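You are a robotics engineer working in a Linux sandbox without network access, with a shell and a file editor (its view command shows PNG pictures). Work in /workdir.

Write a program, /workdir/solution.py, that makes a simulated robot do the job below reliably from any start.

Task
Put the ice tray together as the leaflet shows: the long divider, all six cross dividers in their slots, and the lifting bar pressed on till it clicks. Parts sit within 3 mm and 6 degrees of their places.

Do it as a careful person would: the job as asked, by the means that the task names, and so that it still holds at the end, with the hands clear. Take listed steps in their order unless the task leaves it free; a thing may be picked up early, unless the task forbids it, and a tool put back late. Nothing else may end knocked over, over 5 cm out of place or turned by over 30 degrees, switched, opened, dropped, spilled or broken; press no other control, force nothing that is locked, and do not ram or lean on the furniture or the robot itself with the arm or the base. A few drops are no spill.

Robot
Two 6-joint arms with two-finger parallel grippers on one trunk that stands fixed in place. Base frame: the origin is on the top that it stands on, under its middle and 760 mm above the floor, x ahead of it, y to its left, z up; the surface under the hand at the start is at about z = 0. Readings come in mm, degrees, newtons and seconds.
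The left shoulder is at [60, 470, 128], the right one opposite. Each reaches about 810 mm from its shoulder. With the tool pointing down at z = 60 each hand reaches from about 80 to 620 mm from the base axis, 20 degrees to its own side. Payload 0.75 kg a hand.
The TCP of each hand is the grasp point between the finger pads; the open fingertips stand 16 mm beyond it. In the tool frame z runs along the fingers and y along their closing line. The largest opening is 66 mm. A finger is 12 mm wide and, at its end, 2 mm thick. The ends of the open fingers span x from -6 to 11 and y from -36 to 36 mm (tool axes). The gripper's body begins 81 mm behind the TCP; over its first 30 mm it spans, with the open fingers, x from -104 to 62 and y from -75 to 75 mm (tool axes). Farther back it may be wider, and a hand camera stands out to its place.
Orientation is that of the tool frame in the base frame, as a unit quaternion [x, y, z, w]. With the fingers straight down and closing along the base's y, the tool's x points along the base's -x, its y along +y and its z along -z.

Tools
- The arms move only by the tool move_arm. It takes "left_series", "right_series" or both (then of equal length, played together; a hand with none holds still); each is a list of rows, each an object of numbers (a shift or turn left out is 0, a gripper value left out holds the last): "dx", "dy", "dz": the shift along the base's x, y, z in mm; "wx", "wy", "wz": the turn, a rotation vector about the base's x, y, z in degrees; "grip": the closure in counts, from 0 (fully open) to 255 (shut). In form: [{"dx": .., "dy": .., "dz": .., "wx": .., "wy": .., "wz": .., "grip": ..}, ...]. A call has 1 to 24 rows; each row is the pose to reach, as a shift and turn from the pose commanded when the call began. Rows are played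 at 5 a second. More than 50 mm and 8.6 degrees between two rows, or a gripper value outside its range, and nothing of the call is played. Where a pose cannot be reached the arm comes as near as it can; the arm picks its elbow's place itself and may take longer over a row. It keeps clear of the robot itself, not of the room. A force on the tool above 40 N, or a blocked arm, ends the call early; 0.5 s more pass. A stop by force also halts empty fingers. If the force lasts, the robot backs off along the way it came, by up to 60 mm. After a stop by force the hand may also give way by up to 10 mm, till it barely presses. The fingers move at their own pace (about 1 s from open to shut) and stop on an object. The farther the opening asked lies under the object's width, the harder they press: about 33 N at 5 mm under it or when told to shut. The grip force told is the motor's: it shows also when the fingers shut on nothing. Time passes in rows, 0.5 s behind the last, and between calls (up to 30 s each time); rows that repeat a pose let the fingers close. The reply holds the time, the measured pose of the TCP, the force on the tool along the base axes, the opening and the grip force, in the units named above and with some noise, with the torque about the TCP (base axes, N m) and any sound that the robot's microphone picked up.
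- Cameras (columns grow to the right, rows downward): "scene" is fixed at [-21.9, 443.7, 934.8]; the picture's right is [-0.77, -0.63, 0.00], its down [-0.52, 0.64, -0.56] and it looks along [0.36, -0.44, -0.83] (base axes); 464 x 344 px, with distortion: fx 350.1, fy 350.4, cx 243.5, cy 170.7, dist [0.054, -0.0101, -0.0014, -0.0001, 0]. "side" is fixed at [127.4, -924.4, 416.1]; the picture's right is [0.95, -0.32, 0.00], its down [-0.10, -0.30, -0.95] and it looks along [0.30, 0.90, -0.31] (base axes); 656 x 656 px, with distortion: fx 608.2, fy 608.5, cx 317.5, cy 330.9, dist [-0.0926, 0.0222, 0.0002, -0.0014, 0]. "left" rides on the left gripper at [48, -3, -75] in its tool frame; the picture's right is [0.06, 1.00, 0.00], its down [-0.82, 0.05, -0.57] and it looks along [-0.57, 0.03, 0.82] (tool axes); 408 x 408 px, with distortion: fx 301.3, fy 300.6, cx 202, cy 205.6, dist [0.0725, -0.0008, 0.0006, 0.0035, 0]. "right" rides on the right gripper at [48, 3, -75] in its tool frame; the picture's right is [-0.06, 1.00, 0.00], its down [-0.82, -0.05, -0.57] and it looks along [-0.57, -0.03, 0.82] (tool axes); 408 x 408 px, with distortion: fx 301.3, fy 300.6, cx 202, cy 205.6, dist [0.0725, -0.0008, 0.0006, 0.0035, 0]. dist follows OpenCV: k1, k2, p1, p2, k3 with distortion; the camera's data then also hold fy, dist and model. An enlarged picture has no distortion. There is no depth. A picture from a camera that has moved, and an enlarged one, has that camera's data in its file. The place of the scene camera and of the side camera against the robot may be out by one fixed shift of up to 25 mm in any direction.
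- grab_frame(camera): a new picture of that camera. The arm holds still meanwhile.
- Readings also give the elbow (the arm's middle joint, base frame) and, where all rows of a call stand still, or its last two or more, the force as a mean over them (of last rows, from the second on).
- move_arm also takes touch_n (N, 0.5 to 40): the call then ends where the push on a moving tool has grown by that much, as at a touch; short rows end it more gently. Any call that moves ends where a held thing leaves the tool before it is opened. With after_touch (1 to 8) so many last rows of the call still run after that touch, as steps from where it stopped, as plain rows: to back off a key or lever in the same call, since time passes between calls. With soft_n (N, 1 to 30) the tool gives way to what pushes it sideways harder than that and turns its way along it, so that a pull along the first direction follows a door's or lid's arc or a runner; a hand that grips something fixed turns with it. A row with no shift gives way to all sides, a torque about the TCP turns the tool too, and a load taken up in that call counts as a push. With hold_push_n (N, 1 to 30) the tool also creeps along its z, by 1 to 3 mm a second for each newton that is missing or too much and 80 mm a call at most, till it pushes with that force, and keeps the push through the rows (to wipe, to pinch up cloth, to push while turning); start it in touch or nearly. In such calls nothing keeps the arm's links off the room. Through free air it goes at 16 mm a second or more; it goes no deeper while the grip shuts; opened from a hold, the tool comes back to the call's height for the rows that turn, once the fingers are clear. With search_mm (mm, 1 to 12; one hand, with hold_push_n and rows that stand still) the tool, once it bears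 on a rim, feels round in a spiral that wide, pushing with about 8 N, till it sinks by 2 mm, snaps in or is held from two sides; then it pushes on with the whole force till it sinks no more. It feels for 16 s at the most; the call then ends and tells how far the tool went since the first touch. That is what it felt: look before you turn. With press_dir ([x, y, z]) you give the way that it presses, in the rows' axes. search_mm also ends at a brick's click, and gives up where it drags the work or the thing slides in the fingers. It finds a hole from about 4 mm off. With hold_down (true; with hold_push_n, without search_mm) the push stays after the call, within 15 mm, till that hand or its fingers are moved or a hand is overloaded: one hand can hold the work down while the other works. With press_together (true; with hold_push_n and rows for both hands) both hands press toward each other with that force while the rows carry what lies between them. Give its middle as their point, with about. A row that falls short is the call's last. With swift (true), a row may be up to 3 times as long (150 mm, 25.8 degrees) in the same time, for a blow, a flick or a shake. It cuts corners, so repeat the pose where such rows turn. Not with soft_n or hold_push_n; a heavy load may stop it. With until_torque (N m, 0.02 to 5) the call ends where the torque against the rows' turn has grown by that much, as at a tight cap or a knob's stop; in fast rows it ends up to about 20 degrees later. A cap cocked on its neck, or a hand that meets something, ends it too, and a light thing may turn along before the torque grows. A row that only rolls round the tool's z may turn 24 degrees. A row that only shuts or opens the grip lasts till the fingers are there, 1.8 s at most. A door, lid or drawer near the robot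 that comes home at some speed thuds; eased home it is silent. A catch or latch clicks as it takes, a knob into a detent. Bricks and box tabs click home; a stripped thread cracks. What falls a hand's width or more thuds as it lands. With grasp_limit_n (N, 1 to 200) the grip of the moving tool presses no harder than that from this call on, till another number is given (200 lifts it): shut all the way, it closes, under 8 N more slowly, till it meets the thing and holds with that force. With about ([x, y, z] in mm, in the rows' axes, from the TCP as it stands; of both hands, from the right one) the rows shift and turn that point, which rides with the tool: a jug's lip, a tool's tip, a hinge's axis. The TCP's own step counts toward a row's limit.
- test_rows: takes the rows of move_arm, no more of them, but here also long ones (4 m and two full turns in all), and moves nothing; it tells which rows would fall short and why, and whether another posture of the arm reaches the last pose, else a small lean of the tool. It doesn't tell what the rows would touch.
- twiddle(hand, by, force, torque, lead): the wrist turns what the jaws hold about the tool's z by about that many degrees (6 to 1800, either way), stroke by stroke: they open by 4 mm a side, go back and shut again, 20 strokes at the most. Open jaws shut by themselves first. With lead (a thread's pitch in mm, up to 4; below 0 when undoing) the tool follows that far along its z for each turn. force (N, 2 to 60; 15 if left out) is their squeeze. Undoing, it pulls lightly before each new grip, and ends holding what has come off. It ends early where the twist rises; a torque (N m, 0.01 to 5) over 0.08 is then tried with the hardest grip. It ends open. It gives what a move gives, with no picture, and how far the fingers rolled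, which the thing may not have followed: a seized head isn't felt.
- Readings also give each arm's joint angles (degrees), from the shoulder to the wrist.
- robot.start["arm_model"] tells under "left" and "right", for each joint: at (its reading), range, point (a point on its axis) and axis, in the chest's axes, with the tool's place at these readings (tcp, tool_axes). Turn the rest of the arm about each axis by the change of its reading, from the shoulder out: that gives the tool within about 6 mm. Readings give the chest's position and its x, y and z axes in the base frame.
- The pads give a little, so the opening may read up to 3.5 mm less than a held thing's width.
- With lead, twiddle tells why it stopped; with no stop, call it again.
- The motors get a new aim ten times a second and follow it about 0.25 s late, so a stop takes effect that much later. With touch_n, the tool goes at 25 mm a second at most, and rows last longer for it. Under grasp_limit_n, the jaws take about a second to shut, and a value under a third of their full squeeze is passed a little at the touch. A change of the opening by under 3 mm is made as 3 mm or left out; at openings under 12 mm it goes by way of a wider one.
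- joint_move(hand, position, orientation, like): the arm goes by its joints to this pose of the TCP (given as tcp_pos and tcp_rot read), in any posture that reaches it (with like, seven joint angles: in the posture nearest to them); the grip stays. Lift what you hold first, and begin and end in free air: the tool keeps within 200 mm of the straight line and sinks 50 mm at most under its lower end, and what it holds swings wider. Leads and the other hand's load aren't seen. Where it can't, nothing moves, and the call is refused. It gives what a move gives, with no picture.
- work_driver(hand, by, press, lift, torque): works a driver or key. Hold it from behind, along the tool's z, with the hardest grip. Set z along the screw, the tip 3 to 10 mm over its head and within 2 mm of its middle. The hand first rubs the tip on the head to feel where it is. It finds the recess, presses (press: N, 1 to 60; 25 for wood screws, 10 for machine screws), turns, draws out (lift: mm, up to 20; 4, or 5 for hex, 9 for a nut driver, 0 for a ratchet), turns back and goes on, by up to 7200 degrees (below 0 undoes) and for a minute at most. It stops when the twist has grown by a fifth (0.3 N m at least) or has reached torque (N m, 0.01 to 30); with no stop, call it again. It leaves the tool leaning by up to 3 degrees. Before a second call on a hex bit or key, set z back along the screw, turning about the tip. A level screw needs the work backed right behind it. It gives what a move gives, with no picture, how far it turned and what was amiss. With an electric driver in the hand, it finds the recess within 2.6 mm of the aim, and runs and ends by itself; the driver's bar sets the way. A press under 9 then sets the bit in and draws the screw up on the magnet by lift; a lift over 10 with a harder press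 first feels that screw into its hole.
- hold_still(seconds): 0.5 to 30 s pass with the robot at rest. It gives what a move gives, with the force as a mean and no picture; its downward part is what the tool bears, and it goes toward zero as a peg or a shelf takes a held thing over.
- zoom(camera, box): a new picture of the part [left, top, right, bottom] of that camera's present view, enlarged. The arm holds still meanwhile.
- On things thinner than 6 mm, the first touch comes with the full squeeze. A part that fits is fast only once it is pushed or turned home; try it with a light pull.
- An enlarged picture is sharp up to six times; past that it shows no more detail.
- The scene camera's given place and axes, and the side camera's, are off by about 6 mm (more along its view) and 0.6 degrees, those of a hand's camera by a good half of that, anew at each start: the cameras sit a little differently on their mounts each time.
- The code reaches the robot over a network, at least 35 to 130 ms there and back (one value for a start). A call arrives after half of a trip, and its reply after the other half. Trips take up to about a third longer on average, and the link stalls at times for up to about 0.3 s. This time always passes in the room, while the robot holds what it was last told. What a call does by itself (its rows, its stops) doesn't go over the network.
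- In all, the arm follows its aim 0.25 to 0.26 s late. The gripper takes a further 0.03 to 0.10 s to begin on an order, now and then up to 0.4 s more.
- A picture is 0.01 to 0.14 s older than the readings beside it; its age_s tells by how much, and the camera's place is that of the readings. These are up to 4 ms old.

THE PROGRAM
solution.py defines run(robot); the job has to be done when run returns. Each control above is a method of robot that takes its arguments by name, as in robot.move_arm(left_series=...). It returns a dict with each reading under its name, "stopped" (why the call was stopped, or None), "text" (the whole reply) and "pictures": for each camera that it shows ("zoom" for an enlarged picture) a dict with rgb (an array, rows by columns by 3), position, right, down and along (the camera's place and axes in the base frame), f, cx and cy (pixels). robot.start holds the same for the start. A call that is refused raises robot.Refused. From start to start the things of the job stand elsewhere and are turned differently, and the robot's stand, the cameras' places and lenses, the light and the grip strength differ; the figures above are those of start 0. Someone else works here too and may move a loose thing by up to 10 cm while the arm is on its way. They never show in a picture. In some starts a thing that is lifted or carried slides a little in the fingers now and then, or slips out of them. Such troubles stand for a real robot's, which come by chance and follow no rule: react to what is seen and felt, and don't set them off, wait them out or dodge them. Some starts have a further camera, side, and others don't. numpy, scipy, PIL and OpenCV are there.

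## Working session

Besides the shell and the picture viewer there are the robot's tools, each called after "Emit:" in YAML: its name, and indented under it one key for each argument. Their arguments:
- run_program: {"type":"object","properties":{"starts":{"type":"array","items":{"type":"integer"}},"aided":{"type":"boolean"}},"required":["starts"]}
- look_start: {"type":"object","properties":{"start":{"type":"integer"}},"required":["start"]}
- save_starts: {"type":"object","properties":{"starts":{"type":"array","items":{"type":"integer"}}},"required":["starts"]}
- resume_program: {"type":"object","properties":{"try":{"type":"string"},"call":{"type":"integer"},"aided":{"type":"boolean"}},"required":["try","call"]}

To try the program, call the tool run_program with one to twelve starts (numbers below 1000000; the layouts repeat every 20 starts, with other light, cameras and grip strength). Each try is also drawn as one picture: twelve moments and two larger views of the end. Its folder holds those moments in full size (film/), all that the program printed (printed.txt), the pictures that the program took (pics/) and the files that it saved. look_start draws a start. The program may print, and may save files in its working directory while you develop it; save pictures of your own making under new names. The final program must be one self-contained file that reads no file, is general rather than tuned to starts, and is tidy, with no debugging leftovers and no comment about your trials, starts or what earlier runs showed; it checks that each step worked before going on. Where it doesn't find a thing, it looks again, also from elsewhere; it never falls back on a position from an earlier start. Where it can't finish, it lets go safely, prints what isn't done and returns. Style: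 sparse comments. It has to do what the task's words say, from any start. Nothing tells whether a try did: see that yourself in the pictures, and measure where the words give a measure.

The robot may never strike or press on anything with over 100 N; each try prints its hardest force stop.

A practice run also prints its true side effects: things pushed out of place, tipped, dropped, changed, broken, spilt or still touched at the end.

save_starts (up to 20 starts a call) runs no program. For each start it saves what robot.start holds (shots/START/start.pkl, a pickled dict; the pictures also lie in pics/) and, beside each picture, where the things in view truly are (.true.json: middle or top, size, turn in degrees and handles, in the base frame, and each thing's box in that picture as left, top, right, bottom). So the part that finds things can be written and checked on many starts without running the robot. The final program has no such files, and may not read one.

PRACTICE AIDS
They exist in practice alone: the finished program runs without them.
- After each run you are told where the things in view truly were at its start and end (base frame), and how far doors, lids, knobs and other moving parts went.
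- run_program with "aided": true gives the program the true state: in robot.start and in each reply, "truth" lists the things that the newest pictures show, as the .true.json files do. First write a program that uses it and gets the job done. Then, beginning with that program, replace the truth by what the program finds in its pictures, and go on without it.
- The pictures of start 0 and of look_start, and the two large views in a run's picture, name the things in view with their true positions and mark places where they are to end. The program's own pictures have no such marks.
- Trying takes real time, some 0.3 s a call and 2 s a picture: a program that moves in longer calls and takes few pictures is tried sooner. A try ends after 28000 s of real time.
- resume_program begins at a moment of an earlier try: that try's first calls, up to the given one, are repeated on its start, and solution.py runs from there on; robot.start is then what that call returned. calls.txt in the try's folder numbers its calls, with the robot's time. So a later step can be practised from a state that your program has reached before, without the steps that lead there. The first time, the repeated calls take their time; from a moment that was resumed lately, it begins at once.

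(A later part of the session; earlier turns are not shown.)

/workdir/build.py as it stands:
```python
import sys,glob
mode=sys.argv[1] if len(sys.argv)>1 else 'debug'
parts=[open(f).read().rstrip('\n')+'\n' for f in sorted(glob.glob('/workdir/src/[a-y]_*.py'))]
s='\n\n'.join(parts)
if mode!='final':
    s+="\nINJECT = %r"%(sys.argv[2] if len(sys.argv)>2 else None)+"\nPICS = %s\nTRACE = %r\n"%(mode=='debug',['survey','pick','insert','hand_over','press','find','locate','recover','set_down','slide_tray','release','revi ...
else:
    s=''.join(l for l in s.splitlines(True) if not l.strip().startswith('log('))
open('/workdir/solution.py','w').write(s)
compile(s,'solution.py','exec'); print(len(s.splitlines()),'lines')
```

Emit:
run_program:
  starts: [77,78]

```text
start 77: the program ran to its end; ended at 696 s after 441 calls; force stops 0; side effects: none; picture: runs/032_start77/film.png
truly, at the start (base frame, mm): ice tray middle [341.0, -11.0, 18.0], turned 87.0 degrees; long divider middle [329.0, -310.0, 31.0], turned -88.0 degrees; cross divider middle [308.0, 355.0, 34.0], turned 0.0 degrees; cross divider middle [308.0, 317.0, 34.0], turned 0.0 degrees; cross divider middle [308.0, 279.0, 34.0], turned 0.0 degrees; cross divider middle [308.0, 241.0, 34.0], turned 0.0 degrees; cross divider middle [308.0, 203.0, 34.0], turned 0.0 degrees; cross divider middle [308.0, 165.0, 34.0], turned 0.0 degrees; lifting bar middle [269.0, -312.0, 34.0], turned -88.0 degrees; divider rack middle [308.0, 260.0, 11.0], turned -90.0 degrees; coffee mill crank middle [650.0, -14.0, 237.0], turned to 0.0 degrees (shut 0.0, open 360.0); drying board middle [299.0, -311.0, 11.0], turned -88.0 degrees; ice tray leaflet middle [624.0, -281.0, 133.0], turned -98.0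 degrees
truly, at the end (base frame, mm): ice tray middle [340.0, -18.0, 18.0], turned 86.0 degrees; long divider middle [340.0, -18.0, 25.0], turned -94.0 degrees; cross divider middle [346.0, 67.0, 28.0], turned 176.0 degrees; cross divider middle [343.0, 33.0, 28.0], turned 176.0 degrees; cross divider middle [341.0, -1.0, 28.0], turned 176.0 degrees; cross divider middle [339.0, -35.0, 28.0], turned -4.0 degrees; cross divider middle [337.0, -69.0, 28.0], turned -4.0 degrees; cross divider middle [334.0, -103.0, 28.0], turned -4.0 degrees; lifting bar middle [340.0, -18.0, 50.0], turned -94.0 degrees; divider rack middle [308.0, 261.0, 11.0], turned -90.0 degrees; drying board middle [299.0, -311.0, 11.0], turned -88.0 degrees
truly, parts that move: coffee mill crank turns from 0 (shut) to 360 (open) degrees: 0 at the start, 0 to 0 on the way, 0 at the end; nutcracker lever turns from 0 (shut) to 100 (open) degrees: 100 at the start, 100 to 100 on the way, 100 at the end
The ice tray is assembled.

start 78: the program ran to its end; ended at 677 s after 481 calls; force stops 0; side effects: none; picture: runs/032_start78/film.png
truly, at the start (base frame, mm): ice tray middle [316.0, 0.0, 18.0], turned -90.0 degrees; long divider middle [331.0, -293.0, 31.0], turned -90.0 degrees; cross divider middle [308.0, 355.0, 34.0], turned 0.0 degrees; cross divider middle [308.0, 317.0, 34.0], turned 0.0 degrees; cross divider middle [308.0, 279.0, 34.0], turned 0.0 degrees; cross divider middle [308.0, 241.0, 34.0], turned 0.0 degrees; cross divider middle [308.0, 203.0, 34.0], turned 0.0 degrees; cross divider middle [308.0, 165.0, 34.0], turned 0.0 degrees; lifting bar middle [224.0, -285.0, 12.0], turned -95.0 degrees; divider rack middle [308.0, 260.0, 11.0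], turned -90.0 degrees; coffee mill crank middle [650.0, -14.0, 237.0], turned to 0.0 degrees (shut 0.0, open 360.0); drying board middle [301.0, -293.0, 11.0], turned -90.0 degrees; nutcracker lever middle [667.0, 412.0, 200.0], turned to 100.0 degrees (shut 0.0, open 100.0); ice tray leaflet middle [664.0, -276.0, 133.0], turned -89.0 degrees; nutcracker middle [527.0, 412.0, 29.0], turned -90.0 degrees; crisper box middle [475.0, 556.0, 86.0], turned -90.0 degrees
truly, at the end (base frame, mm): ice tray middle [307.0, -6.0, 18.0], turned -90.0 degrees; long divider middle [307.0, -6.0, 25.0], turned -90.0 degrees; cross divider middle [307.0, 79.0, 28.0], turned 180.0 degrees; cross divider middle [307.0, 45.0, 28.0], turned 180.0 degrees; cross divider middle [307.0, 11.0, 28.0], turned 0.0 degrees; cross divider middle [307.0, -23.0, 28.0], turned 0.0 degrees; cross divider middle [307.0, -56.0, 28.0], turned 0.0 degrees; cross divider middle [307.0, -90.0, 28.0], turned 0.0 degrees; lifting bar middle [307.0, -6.0, 50.0], turned -90.0 degrees; divider rack middle [308.0, 260.0, 11.0], turned -90.0 degrees; drying board middle [298.0, -295.0, 11.0], turned -91.0 degrees
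truly, parts that move: coffee mill crank turns from 0 (shut) to 360 (open) degrees: 0 at the start, 0 to 0 on the way, 0 at the end; nutcracker lever turns from 0 (shut) to 100 (open) degrees: 100 at the start, 100 to 100 on the way, 100 at the end
The ice tray is assembled.
```

```bash
cd /workdir; for s in 77 78; do echo == $s; awk '/> release lifting/{f=1} f{print}' runs/032_start$s/log.txt | grep -v '^\[.*\] m[0-9]' | cut -c1-200; done
```

```text
== 77
[382 589.5] > release lifting bar
[387 598.6] seated (True, array([ 0.4, -0.9, -0.5, -1. , -0.1, -0.1]))
[387 598.6] > press_on_top
[402 627.2] > press left
[403 628.2] press 10 [ 0.3 -4.6 13.1] 0.7 
[404 629.2] press 15 [ 0.2 -3.8 14.9] 0.8 
[405 630.2] FORCE left [-1.8 -0.9 18.6] [247.3 -37.8  83.1]
[405 630.2] press 20 [-1.8 -0.9 18.6] 0.7 
[406 631.2] FORCE left [-1.2  1.  21.7] [247.5 -37.8  83. ]
[406 631.2] press 25 [-1.2  1.  21.7] 0.9 
[407 632.1] FORCE left [-2.2  3.  24.6] [247.7 -38.   82. ]
[407 632.1] SOUND heard: snap
[407 632.1] press 30 [-2.2  3.  24.6] 1.9 snap
[409 635.8] > review
[415 639.8] seated (True, array([-0.2,  0.4,  0.2,  0.5,  0.2, -0.2])) (True, array([ 0.1,  0.4, -0.1,  1.1,  0.1,  0.1])) (True, array([ 0.1, -0. ,  0.1,  0.3,  0.1,  0.2])) (True, array([-0.4,  0.2,
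[416 639.8] > slide_tray 
[431 673.8] gap 2.6 3 32.7
[432 677.0] behind [ 0.1 -0.3  0. ] [ 2.3  5.4 -2.7]
[438 688.4] > withdraw
[441 696.2] tray [340.8 -13.5  -0.1] 86.6
[441 696.2] rack [305.  262.4   0.6] 90.4
[441 696.2] board [ 299.8 -309.4   -0.1] -88.1
[441 696.2] left offsets [-1.3 -0.4 -0.1  1.2  2.5  2. ]
[441 696.2] right offsets [ 0.   0.8 -0.7  0.6 -0.5 -4.4]
[441 696.2] cpu 208.089190316
== 78
[424 584.5] > release lifting bar
[429 590.3] seated (True, array([-0.3, -0.2,  0.1, -0.6,  0. , -0.3]))
[429 590.3] > press_on_top
[441 611.0] > press left
[442 612.0] press 10 [ 0.5 -4.  12.9] 1.7 
[443 613.0] press 15 [ 1.7 -3.2 15.7] 1.6 
[444 614.0] FORCE left [ 0.2 -2.1 17.6] [271.3 -11.6  85.8]
[444 614.0] press 20 [ 0.2 -2.1 17.6] 1.6 
[445 615.0] FORCE left [-0.4 -0.6 21.1] [271.3 -11.8  85.8]
[445 615.0] press 25 [-0.4 -0.6 21.1] 1.6 
[446 616.0] FORCE left [ 0.2  2.3 24. ] [271.3 -12.   85.7]
[446 616.0] press 30 [ 0.2  2.3 24. ] 1.6 
[447 617.0] FORCE left [-1.3  3.4 28.2] [271.7 -12.2  84.9]
[447 617.0] SOUND heard: snap
[447 617.0] press 35 [-1.3  3.4 28.2] 2.4 snap
[449 620.5] > review
[455 624.6] seated (True, array([ 0.7,  1. , -0.2,  2.1,  0. ,  0.1])) (True, array([-0.7, -0.3,  0. , -0. ,  0.3, -0.1])) (True, array([-0.5, -0.4, -0.1, -0.2,  0.1,  0. ])) (True, array([-0.7, -0.1,
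[456 624.6] > slide_tray 
[471 659.3] gap 2.5 3 30.3
[472 662.6] behind [1.7 1.2 0. ] [-1.8  5.5 -2.2]
[478 671.1] > withdraw
[481 677.2] tray [308.4 -12.7   0.1] -90.7
[481 677.2] rack [313.9 254.4   0.2] 89.7
[481 677.2] board [ 298.5 -298.5    0.1] -89.9
[481 677.2] left offsets [ 1.4  0.5 -0.4  0.2 -3.1  3.2]
[481 677.2] right offsets [ 0.8  0.4  0.2 -4.8  0.6 -1.2]
[481 677.2] cpu 156.936544407
```

View /workdir/runs/032_start78/film.png

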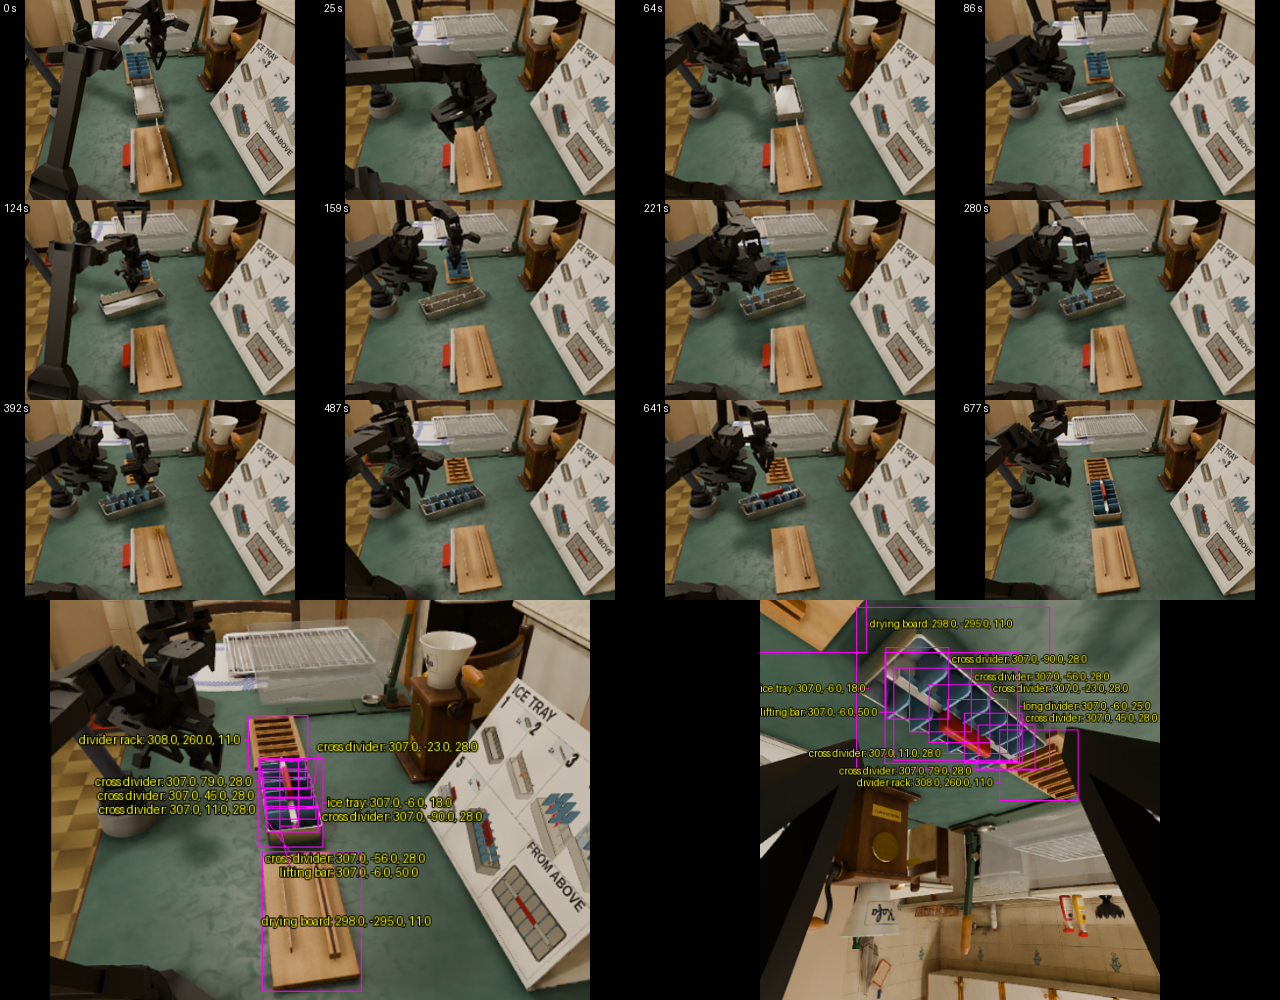

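```bash
cd /workdir; cp -r src old/src_032; python3 build.py nopics drop
```

```text
1950 lines
```

Emit:
run_program:
  starts: [67,79,80,81]

```text
start 67: the program ran to its end; ended at 1018 s after 649 calls; force stops 0; side effects: none; picture: runs/033_start67/film.png
truly, at the start (base frame, mm): ice tray middle [341.0, -30.0, 18.0], turned -37.0 degrees; long divider middle [330.0, -294.0, 31.0], turned -90.0 degrees; cross divider middle [283.0, 320.0, 34.0], turned 4.0 degrees; cross divider middle [286.0, 282.0, 34.0], turned 4.0 degrees; cross divider middle [289.0, 244.0, 34.0], turned 4.0 degrees; cross divider middle [292.0, 206.0, 34.0], turned 4.0 degrees; cross divider middle [295.0, 169.0, 34.0], turned 4.0 degrees; cross divider middle [298.0, 131.0, 34.0], turned 4.0 degrees; lifting bar middle [270.0, -294.0, 34.0], turned -90.0 degrees; divider rack middle [290.0, 225.0, 11.0], turned -86.0 degrees; drying board middle [300.0, -294.0, 11.0], turned -90.0 degrees; coffee mill crank middle [650.0, -14.0, 237.0], turned to 0.0 degrees (shut 0.0, open 360.0); nutcracker middle [527.0, 412.0, 29.0], turned -90.0 degrees; nutcracker lever middle [667.0, 412.0, 200.0], turned to 100.0 degrees (shut 0.0, open 100.0); crisper box middle [475.0, 556.0, 86.0], turned -90.0 degrees; ice tray leaflet middle [634.0, -319.0, 133.0], turned -82.0 degrees
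truly, at the end (base frame, mm): ice tray middle [352.0, -35.0, 18.0], turned -36.0 degrees; long divider middle [352.0, -35.0, 25.0], turned 144.0 degrees; cross divider middle [283.0, 15.0, 28.0], turned 54.0 degrees; cross divider middle [311.0, -5.0, 28.0], turned 54.0 degrees; cross divider middle [339.0, -25.0, 28.0], turned -126.0 degrees; cross divider middle [366.0, -45.0, 28.0], turned -126.0 degrees; cross divider middle [394.0, -65.0, 28.0], turned -126.0 degrees; cross divider middle [421.0, -85.0, 28.0], turned -126.0 degrees; lifting bar middle [352.0, -35.0, 50.0], turned -36.0 degrees; divider rack middle [291.0, 224.0, 11.0], turned -85.0 degrees; drying board middle [302.0, -294.0, 11.0], turned -90.0 degrees; ice tray leaflet middle [634.0, -319.0, 133.0], turned -82.0 degrees; coffee mill crank middle [650.0, -14.0, 237.0], turned to 0.0 degrees (shut 0.0, open 360.0); nutcracker middle [527.0, 412.0, 29.0], turned -90.0 degrees; nutcracker lever middle [667.0, 412.0, 200.0], turned to 100.0 degrees (shut 0.0, open 100.0); folded white t-shirt middle [271.0, -370.0, -174.0], turned -89.0 degrees
truly, parts that move: coffee mill crank turns from 0 (shut) to 360 (open) degrees: 0 at the start, 0 to 0 on the way, 0 at the end; nutcracker lever turns from 0 (shut) to 100 (open) degrees: 100 at the start, 100 to 100 on the way, 100 at the end
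Trying again: the right arm was stopped (injected drop).
Trying again: the right arm was stopped (stopped in row 1 (right hand): the held thing left the tool; the commanded pose is now the measured one).
Trying again: the left arm was stopped (injected drop).
Trying again: the left arm was stopped (injected drop).
Trying again: the right arm was stopped (injected drop).
The ice tray is assembled.

start 79: the program ran to its end; ended at 1600 s after 858 calls; force stops 1, the hardest at 45 N; side effects: none; picture: runs/033_start79/film.png
truly, at the start (base frame, mm): ice tray middle [291.0, -47.0, 18.0], turned 17.0 degrees; long divider middle [288.0, -310.0, 31.0], turned -90.0 degrees; cross divider middle [236.0, 325.0, 34.0], turned 7.0 degrees; cross divider middle [241.0, 287.0, 34.0], turned 7.0 degrees; cross divider middle [245.0, 249.0, 34.0], turned 7.0 degrees; cross divider middle [250.0, 212.0, 34.0], turned 7.0 degrees; cross divider middle [254.0, 174.0, 34.0], turned 7.0 degrees; cross divider middle [259.0, 136.0, 34.0], turned 7.0 degrees; lifting bar middle [188.0, -371.0, 12.0], turned -90.0 degrees; divider rack middle [247.0, 231.0, 11.0], turned -83.0 degrees; coffee mill crank middle [600.0, -14.0, 237.0], turned to 0.0 degrees (shut 0.0, open 360.0); drying board middle [258.0, -310.0, 11.0], turned -90.0 degrees; nutcracker lever middle [617.0, 412.0, 200.0], turned to 100.0 degrees (shut 0.0, open 100.0); nutcracker middle [477.0, 412.0, 29.0], turned -90.0 degrees; ice tray leaflet middle [583.0, -310.0, 133.0], turned -82.0 degrees; crisper box middle [493.0, 573.0, 86.0], turned -90.0 degrees
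truly, at the end (base frame, mm): ice tray middle [248.0, -30.0, 18.0], turned 12.0 degrees; long divider middle [248.0, -30.0, 25.0], turned 12.0 degrees; cross divider middle [218.0, 310.0, 34.0], turned 16.0 degrees; cross divider middle [272.0, 76.0, 6.0], turned 20.0 degrees; cross divider middle [264.0, -26.0, 28.0], turned -78.0 degrees; cross divider middle [198.0, -41.0, 28.0], turned 103.0 degrees; cross divider middle [231.0, -33.0, 28.0], turned -78.0 degrees; cross divider middle [164.0, -48.0, 28.0], turned -78.0 degrees; lifting bar middle [188.0, -371.0, 12.0], turned -90.0 degrees; drying board middle [258.0, -310.0, 11.0], turned -90.0 degrees; divider rack middle [241.0, 220.0, 11.0], turned -74.0 degrees
truly, parts that move: coffee mill crank turns from 0 (shut) to 360 (open) degrees: 0 at the start, 0 to 0 on the way, 0 at the end; nutcracker lever turns from 0 (shut) to 100 (open) degrees: 100 at the start, 100 to 100 on the way, 100 at the end
Trying again: the right arm was stopped (injected drop).
Trying again: the left arm was stopped (injected drop).
Trying again: the left hand met something.
Trying again: the left hand did not get the grip it meant.
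Trying again: the left hand met something.
Trying again: the cross divider 5 is not where it was.
Trying again: the cross divider 5 is not where it was.
Trying again: the left hand did not get the grip it meant.
Trying again: the left arm was stopped (injected drop).
Trying again: the right hand did not get the grip it meant.
There is no room to move the tray.
Trying again: the right hand did not get the grip it meant.
There is no room to move the tray.
Trying again: the left hand did not get the grip it meant.
Trying again: the left hand did not get the grip it meant.
Trying again: the left hand did not get the grip it meant.
Trying again: the left arm was stopped (stopped in row 9 (left hand): the force on the tool passed its limit at 45 N (the readings are from after the stop); the commanded pose is now the measured one).
Trying again: the left hand met something.
Trying again: the left hand met something.
Could not assemble the tray: the left hand met something.
Not done: cross divider 2, cross divider 1, lifting bar.

start 80: the program ran to its end; ended at 1328 s after 832 calls; force stops 0; side effects: none; picture: runs/033_start80/film.png
truly, at the start (base frame, mm): ice tray middle [314.0, 22.0, 18.0], turned -86.0 degrees; long divider middle [334.0, -292.0, 31.0], turned -92.0 degrees; cross divider middle [308.0, 405.0, 34.0], turned 0.0 degrees; cross divider middle [308.0, 367.0, 34.0], turned 0.0 degrees; cross divider middle [308.0, 329.0, 34.0], turned 0.0 degrees; cross divider middle [308.0, 291.0, 34.0], turned 0.0 degrees; cross divider middle [308.0, 253.0, 34.0], turned 0.0 degrees; cross divider middle [308.0, 215.0, 34.0], turned 0.0 degrees; lifting bar middle [274.0, -290.0, 34.0], turned -92.0 degrees; divider rack middle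 [308.0, 310.0, 11.0], turned -90.0 degrees; coffee mill crank middle [650.0, 36.0, 237.0], turned to 0.0 degrees (shut 0.0, open 360.0); drying board middle [304.0, -291.0, 11.0], turned -92.0 degrees
truly, at the end (base frame, mm): ice tray middle [312.0, 21.0, 18.0], turned -87.0 degrees; long divider middle [312.0, 21.0, 25.0], turned -87.0 degrees; cross divider middle [307.0, 106.0, 28.0], turned 3.0 degrees; cross divider middle [309.0, 72.0, 28.0], turned 3.0 degrees; cross divider middle [311.0, 38.0, 28.0], turned 3.0 degrees; cross divider middle [313.0, 4.0, 28.0], turned 3.0 degrees; cross divider middle [315.0, -30.0, 28.0], turned -177.0 degrees; cross divider middle [316.0, -64.0, 28.0], turned -177.0 degrees; lifting bar middle [312.0, 21.0, 50.0], turned 93.0 degrees; drying board middle [303.0, -291.0, 11.0], turned -93.0 degrees; divider rack middle [308.0, 308.0, 11.0], turned -91.0 degrees
truly, parts that move: coffee mill crank turns from 0 (shut) to 360 (open) degrees: 0 at the start, 0 to 0 on the way, 0 at the end; nutcracker lever turns from 0 (shut) to 100 (open) degrees: 100 at the start, 100 to 100 on the way, 100 at the end
Trying again: the right arm was stopped (stopped in row 4 (right hand): the held thing left the tool; the commanded pose is now the measured one).
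Trying again: the right arm was stopped (injected drop).
Trying again: the left arm was stopped (injected drop).
Trying again: the left arm was stopped (stopped in row 4 (left hand): the held thing left the tool; the commanded pose is now the measured one).
Trying again: the right arm was stopped (stopped in row 1 (left hand): the held thing left the tool; the commanded pose is now the measured one).
Trying again: the left arm was stopped (injected drop).
Trying again: the right arm was stopped (injected drop).
The ice tray is assembled.

start 81: the program ran to its end; ended at 1221 s after 717 calls; force stops 0; side effects: none; picture: runs/033_start81/film.png
truly, at the start (base frame, mm): ice tray middle [270.0, -19.0, 18.0], turned -97.0 degrees; long divider middle [338.0, -310.0, 31.0], turned -90.0 degrees; cross divider middle [308.0, 355.0, 34.0], turned 0.0 degrees; cross divider middle [308.0, 317.0, 34.0], turned 0.0 degrees; cross divider middle [308.0, 279.0, 34.0], turned 0.0 degrees; cross divider middle [308.0, 241.0, 34.0], turned 0.0 degrees; cross divider middle [308.0, 203.0, 34.0], turned 0.0 degrees; cross divider middle [308.0, 165.0, 34.0], turned 0.0 degrees; lifting bar middle [232.0, -356.0, 11.0], turned 90.0 degrees; divider rack middle [308.0, 260.0, 11.0], turned -90.0 degrees; coffee mill crank middle [650.0, -14.0, 237.0], turned to 0.0 degrees (shut 0.0, open 360.0); drying board middle [308.0, -310.0, 11.0], turned -90.0 degrees; nutcracker lever middle [667.0, 412.0, 200.0], turned to 100.0 degrees (shut 0.0, open 100.0); ice tray leaflet middle [632.0, -336.0, 133.0], turned -96.0 degrees; crisper box middle [475.0, 556.0, 86.0], turned -90.0 degrees; nutcracker middle [527.0, 412.0, 29.0], turned -90.0 degrees
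truly, at the end (base frame, mm): ice tray middle [262.0, -20.0, 18.0], turned -98.0 degrees; long divider middle [262.0, -20.0, 25.0], turned 82.0 degrees; cross divider middle [274.0, 64.0, 28.0], turned 172.0 degrees; cross divider middle [269.0, 30.0, 28.0], turned 172.0 degrees; cross divider middle [265.0, -3.0, 28.0], turned -8.0 degrees; cross divider middle [260.0, -37.0, 28.0], turned -8.0 degrees; cross divider middle [255.0, -71.0, 28.0], turned -8.0 degrees; cross divider middle [251.0, -104.0, 28.0], turned -8.0 degrees; lifting bar middle [262.0, -20.0, 50.0], turned -98.0 degrees; divider rack middle [308.0, 261.0, 11.0], turned -90.0 degrees; drying board middle [308.0, -310.0, 11.0], turned -90.0 degrees
truly, parts that move: coffee mill crank turns from 0 (shut) to 360 (open) degrees: 0 at the start, 0 to 0 on the way, 0 at the end; nutcracker lever turns from 0 (shut) to 100 (open) degrees: 100 at the start, 100 to 100 on the way, 100 at the end
Trying again: the tray is not where it was.
Trying again: the right arm was stopped (injected drop).
Trying again: the right arm was stopped (stopped in row 4 (right hand): the held thing left the tool; the commanded pose is now the measured one).
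Trying again: the left arm was stopped (injected drop).
Trying again: the left arm was stopped (injected drop).
Trying again: the left arm was stopped (injected drop).
The ice tray is assembled.
```

```bash
cd /workdir; for s in 67 80 81; do echo == $s; grep 'INJECT\|TROUBLE\|FORCE.*xx\|> set_down\|> hand_over\|> pick\|> insert' runs/033_start$s/log.txt | cut -c1-150 | grep -B2 -A1 'held thing'; done; echo; awk '/> pick cross divider 1/{f=1} /INJECT/{g++} g>=2{print}' runs/033_start79/log.txt | grep -v '^\[.*\] m[0-9]' | grep -v '\] error\|seated\|> withdraw\|> recover\|> find' | cut -c1-190 | head -120
```

```text
== 67
[ 67 105.5] TROUBLE the right arm was stopped (injected drop)
[ 92 163.1] > pick long divider
[113 198.4] TROUBLE the right arm was stopped (stopped in row 1 (right hand): the held thing left the tool; the commanded pose is now the measured one
[138 255.9] > pick long divider
== 80
[ 51  96.4] > pick long divider
[ 69 120.7] TROUBLE the right arm was stopped (stopped in row 4 (right hand): the held thing left the tool; the commanded pose is now the measured one
[ 85 144.7] > pick long divider
--
[177 307.1] TROUBLE the left arm was stopped (injected drop)
[196 346.6] > pick cross divider 1
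[214 378.6] TROUBLE the left arm was stopped (stopped in row 4 (left hand): the held thing left the tool; the commanded pose is now the measured one)
[230 408.3] > pick cross divider 1
[246 434.4] > hand_over cross divider 1
[260 453.9] TROUBLE the right arm was stopped (stopped in row 1 (left hand): the held thing left the tool; the commanded pose is now the measured one)
[266 463.9] > set_down cross divider 1
== 81
[104 175.9] TROUBLE the right arm was stopped (injected drop)
[120 203.2] > pick long divider
[136 240.5] TROUBLE the right arm was stopped (stopped in row 4 (right hand): the held thing left the tool; the commanded pose is now the measured one
[153 271.4] > pick long divider

[206 314.9] INJECT drop at [242.  170.2 140. ]
[207 319.0] STOPPED move_arm injected drop
[207 319.0] SOUND heard: thud
[207 319.0] TROUBLE the left arm was stopped (injected drop)
[215 332.3] > locate cross divider 5
[223 347.3] inspect [0.18, 0.1, 0.12] (array([257.3, 166.3,  10.8]), array([ 0.8, -0.7,  9.9]))
[229 366.3] inspect [-0.11, 0.63, 0.88, 0.63, 0.88, 0.63, 0.88, 0.88, 0.63] (array([258.6, 149.3,  23.2]), array([-1.2,  9.9,  0.1]))
[229 366.3] > pick cross divider 5
[229 366.3] grasp (10.6, 'left', 5, False, array([ 36.2, -14.5,  23.9])) (10.7, 'left', 5, False, array([-29.8, -14.5,  23.9])) (10.8, 'left', 5, False, array([ 29.8, -14.5,  23.9]))
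[233 383.0] FORCE left [-0.8 -0.7 35.7] [293.7 184.   73.6]
[233 383.0] TROUBLE the left hand met something
[234 383.8] FORCE left [-1.6 -3.9 34.2] [293.9 182.5  74. ]
[240 397.0] > locate cross divider 5
[248 411.0] inspect [0.16, 0.17, 0.16] (array([258.1, 166.4,  14.4]), array([-0.8, -0.3, 10. ]))
[254 428.8] inspect [0.15, 0.63, 0.86, 0.62, 0.86, 0.63, 0.86, 0.86, 0.63] (array([258.2, 148.7,  23. ]), array([-1.1,  9.9,  0.3]))
[254 428.8] > pick cross divider 5
[254 428.8] grasp (10.1, 'left', 5, False, array([-29.8, -14.5,  23.9])) (10.3, 'left', 5, False, array([-36.2, -14.5,  23.9])) (11.3, 'left', 5, False, array([ 29.8, -14.5,  23.9]))
[265 452.6] at grasp [ 0.   0.1 -0.5 -0.2  0.2 -0.4]
[267 455.2] gap 2.1 47.7 32.6
[267 455.2] TROUBLE the left hand did not get the grip it meant
[281 481.9] > locate cross divider 5
[289 497.7] inspect [0.18, 0.1, 0.13] (array([264.1, 134. ,   8.8]), array([ 0.3, -1.1,  9.9]))
[295 515.8] inspect [0.23, 0.57, 0.88, 0.65, 0.88, 0.65, 0.88, 0.88, 0.65] (array([264.6, 115.7,  23.4]), array([-1.5,  9.9, -0.1]))
[295 515.8] > pick cross divider 5
[295 515.8] grasp (9.6, 'left', 5, False, array([-36.2, -14.5,  23.9])) (9.7, 'left', 5, False, array([ 29.8, -14.5,  23.9])) (10.3, 'left', 5, False, array([ 36.2, -14.5,  23.9]))
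[299 530.0] FORCE left [-3.7  1.6 38.1] [229.  141.5  73.8]
[299 530.0] TROUBLE the left hand met something
[300 530.9] FORCE left [-4.1 -1.5 38.4] [229.3 140.3  74. ]
[306 543.1] > locate cross divider 5
[314 556.9] inspect [0.11, 0.18, 0.14] (array([264.7, 133.9,  13.3]), array([-1.1, -0.5,  9.9]))
[320 574.0] inspect [0.14, 0.58, 0.85, 0.64, 0.85, 0.63, 0.85, 0.85, 0.63] (array([265. , 115.6,  23.4]), array([-1.5,  9.9, -0. ]))
[320 574.0] > pick cross divider 5
[320 574.0] grasp (10.8, 'left', 5, False, array([-29.8, -14.5,  23.9])) (11.0, 'left', 5, False, array([-36.2, -14.5,  23.9])) (11.5, 'left', 5, False, array([ 29.8, -14.5,  23.9]))
[331 597.0] at grasp [ 0.3  0.   0.7 -0.2  0.2 -0. ]
[333 603.6] gap 49.6 47.7 33.2
[336 606.3] in hand [ 4.4 -0.2 -1.1  0.2 -0.1 -1.1]
[336 606.3] > hand_over cross divider 5
[339 616.5] in hand [ 4.8  0.3 -1.2  0.4 -0.  -1.5]
[344 625.7] TROUBLE the cross divider 5 is not where it was
[349 634.8] > hand_over cross divider 5
[351 636.4] in hand [ 4.8  0.4 -1.3  0.5  0.1 -1.4]
[354 641.7] TROUBLE the cross divider 5 is not where it was
[359 650.9] > set_down cross divider 5
[362 664.9] FORCE left [-4.3  3.5 19.8] [354.6 214.4  27.4]
[367 673.5] > locate cross divider 5
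[375 690.0] inspect [0.92, 0.61, 0.82, 0.61, 0.82, 0.77, 0.92, 0.92, 0.77] (array([332. , 235.6,  -0.8]), array([ 0.3, -0. , 10. ]))
[375 690.0] > pick cross divider 5
[375 690.0] grasp (-9.7, 'left', 0, False, array([16. , -0. , 41.7])) (-8.5, 'left', 0, False, array([-16. ,   0. ,  41.7])) (-6.8, 'left', 3, False, array([-22.4,   0. ,  41.7]))
[386 716.2] at grasp [-0.5 -0.7  0.1 -2.7 -0.4 -0.1]
[388 718.1] gap 2.1 3.0 32.8
[391 720.9] in hand [ 0.8  0.1  1.   0.2 -0.2 -0.1]
[391 720.9] > insert cross divider 5
[407 742.0] > release cross divider 5
[412 748.5] > pick cross divider 4
[412 748.5] grasp (-9.6, 'left', 0, False, array([-16. ,   0. ,  41.7])) (-9.4, 'left', 0, False, array([16. , -0. , 41.7])) (-6.7, 'left', 3, False, array([22.4,  0. , 41.7]))
[426 770.7] at grasp [ 0.2  0.1 -0.2 -0.2 -0.  -0.3]
[428 772.7] gap 0.0 3.0 25.4
[428 772.7] TROUBLE the left hand did not get the grip it meant
[436 789.0] > locate cross divider 4
[444 802.6] inspect [0.2, 0.14, 0.18] (array([264.6, 160.6,  11.3]), array([ 0.5,  0.7, 10. ]))
[449 815.0] inspect [0.02, 0.67, 0.96, 0.67, 0.96] (array([384.2, 233.1,   1. ]), array([-10. ,   0.2,  -0. ]))
[449 815.0] > pick cross divider 4
[449 815.0] grasp (-4.5, 'left', 5, False, array([-36.2, -14.5,  23.9])) (-4.4, 'left', 5, False, array([ 29.8, -14.5,  23.9])) (-4.1, 'left', 5, False, array([-29.8, -14.5,  23.9]))
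[459 835.0] at grasp [ 0.4  0.5 -0.1 -0.3 -0.1  0.1]
[461 837.6] gap 46.8 47.7 33.4
[464 840.4] in hand [-1.1 -0.7 -0.2 -0.1  0.4  0.4]
[464 840.4] > hand_over cross divider 4
[466 845.1] in hand [-1.2 -0.8 -0.2 -0.4  0.4 -0.1]
[476 857.9] at grasp [-0.5  0.3  0.1 -0.2  0.3  0.3]
[478 859.8] gap 2.1 3.0 33.0
[482 867.2] in hand [ 1.5 -0.2  1.3 -0.5  0.7 -0. ]
[482 867.2] > insert cross divider 4
[497 891.9] > release cross divider 4
[502 900.5] > pick cross divider 3
[502 900.5] grasp (-9.7, 'left', 0, False, array([-16. ,   0. ,  41.7])) (-9.4, 'left', 0, False, array([16. , -0. , 41.7])) (-6.7, 'left', 3, False, array([22.4,  0. , 41.7]))
[514 921.9] at grasp [-0.1 -0.5 -1.1 -0.2 -0.1 -0.1]
[516 923.9] gap 1.9 3.0 32.6
[519 926.7] in hand [-1.   0.1  0.  -0.   0.6 -0. ]
[519 926.7] > insert cross divider 3
[534 949.6] > release cross divider 3
[539 955.9] > pick cross divider 2
[539 955.9] grasp (-9.4, 'left', 0, False, array([16. , -0. , 41.7])) (-8.6, 'left', 0, False, array([-16. ,   0. ,  41.7])) (-6.7, 'left', 3, False, array([22.4,  0. , 41.7]))
[550 974.2] at grasp [-0.2  0.2 -0.6  0.2  0.  -0.2]
[552 976.1] gap 1.9 3.0 32.6
[555 978.9] in hand [ 0.   0.1 -0.3  0.3  0.1 -0. ]
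[555 978.9] > insert cross divider 2
[555 978.9] INJECT drop at [289.2 115.7 137. ]
[556 984.4] STOPPED move_arm injected drop
[556 984.4] TROUBLE the left arm was stopped (injected drop)
[564 996.6] > locate cross divider 2
[572 1010.8] inspect [0.04, 0.49, 0.81, 0.62, 0.81, 0.62, 0.81, 0.81, 0.62] (array([293.7,  37.1,   4.1]), array([-3.6,  8.5,  3.8]))
[572 1010.8] > pick cross divider 2
[572 1010.8] grasp (12.8, 'right', 5, False, array([ 36.2, -14.5,  23.9])) (13.3, 'right', 5, False, array([ 29.8, -14.5,  23.9])) (13.4, 'right', 5, False, array([-29.8, -14.5,  23.9]))
[588 1042.5] at grasp [-1.5  1.4 -4.  -0.1 -0.4 -0. ]
[590 1045.3] gap 13.2 47.7 32.9
[590 1045.3] TROUBLE the right hand did not get the grip it meant
[602 1068.5] > locate cross divider 2
[609 1082.2] inspect [0.08, 0.11, 0.12] (array([306.5,  12.6,  37.9]), array([0.8, 0.7, 9.9]))
[613 1094.8] inspect [0.19, 0.45, 0.75, 0.56, 0.75, 0.56, 0.75, 0.75, 0.56] (array([278.2,  52.7,   5. ]), array([-3.1,  8.4,  4.3]))
[613 1094.8] > pick cross divider 2
[613 1094.8] grasp (8.3, 'right', 5, False, array([ 29.8, -14.5,  23.9])) (8.5, 'right', 5, False, array([ 36.2, -14.5,  23.9])) (11.3, 'right', 8, False, array([ 29.8, -14.5,  23.9]))
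[629 1128.8] at grasp [ 0.6 -3.7 -4.3  0.3  0.4 -0.3]
[631 1131.7] gap 5.9 47.7 33.2
[631 1131.7] TROUBLE the right hand did not get the grip it meant
[644 1166.2] > locate cross divider 2
[651 1183.2] inspect [0.07, 0.06, 0.1] (array([300.4,  37.8,  37.3]), array([-0.6, -0.1, 10. ]))
[656 1198.3] inspect [0.03, 0.67, 0.89, 0.67, 0.89, 0.67, 0.89, 0.89, 0.67] (array([273.5,  80.2,   1.7]), array([-2.4,  8.9,  3.9]))
[656 1198.3] > pick cross divider 2
[656 1198.3] grasp (12.5, 'left', 5, False, array([ 36.2, -14.5,  23.9])) (12.6, 'left', 5, False, array([ 29.8, -14.5,  23.9])) (12.8, 'left', 5, False, array([-29.8, -14.5,  23.9]))
[671 1224.5] FORCE left [ 1.8 -5.6 16.5] [306.9 113.5  35.1]
[671 1224.5] at grasp [-0.  -0.4 -7.6  1.   0.   0.2]
[673 1226.8] gap 11.8 47.7 33.1
[673 1226.8] TROUBLE the left hand did not get the grip it meant
[684 1253.7] > slide_tray 
[696 1272.5] gap 2.5 3 33.1
[697 1274.7] behind [-0.1 -0.7  0. ] [-0.3  3.7 -0.7]
[706 1286.8] > locate cross divider 2
[714 1302.1] inspect [-0.05, 0.41, 0.87, 0.64, 0.86, 0.64, 0.87, 0.87, 0.64] (array([267.3,  88.7,   1.8]), array([-2.4,  8.8,  4.2]))
[714 1302.1] > pick cross divider 2
[714 1302.1] grasp (7.2, 'left', 8, False, array([ 29.8, -14.5,  23.9])) (7.9, 'left', 8, False, array([ 36.2, -14.5,  23.9])) (8.5, 'right', 8, False, array([ 36.2, -14.5,  23.9]))
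```

View /workdir/runs/033_start79/film.png

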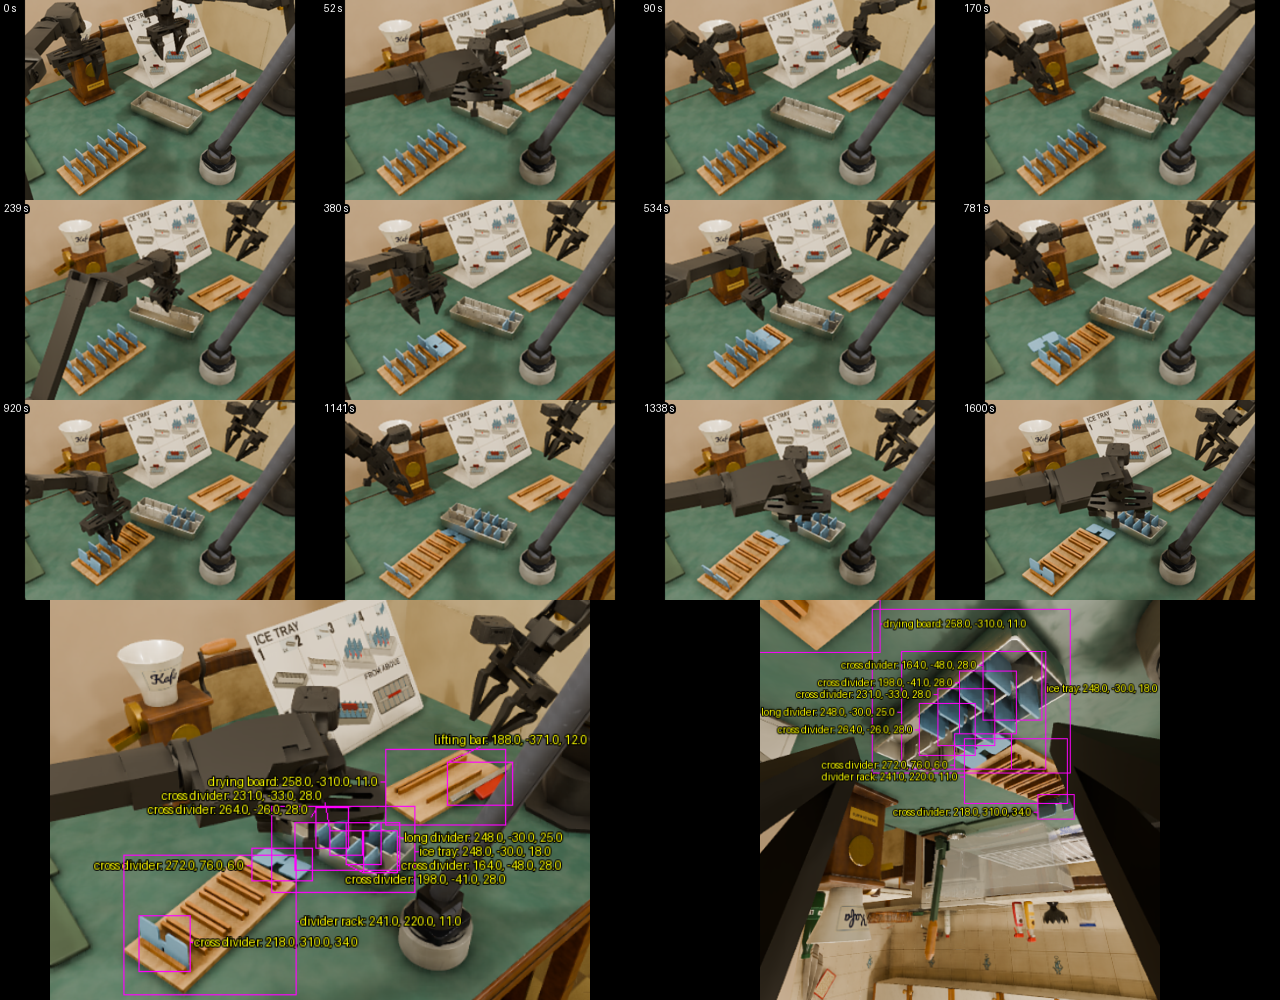

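```bash
cd /workdir; python3 build.py nopics
```

```text
1950 lines
```

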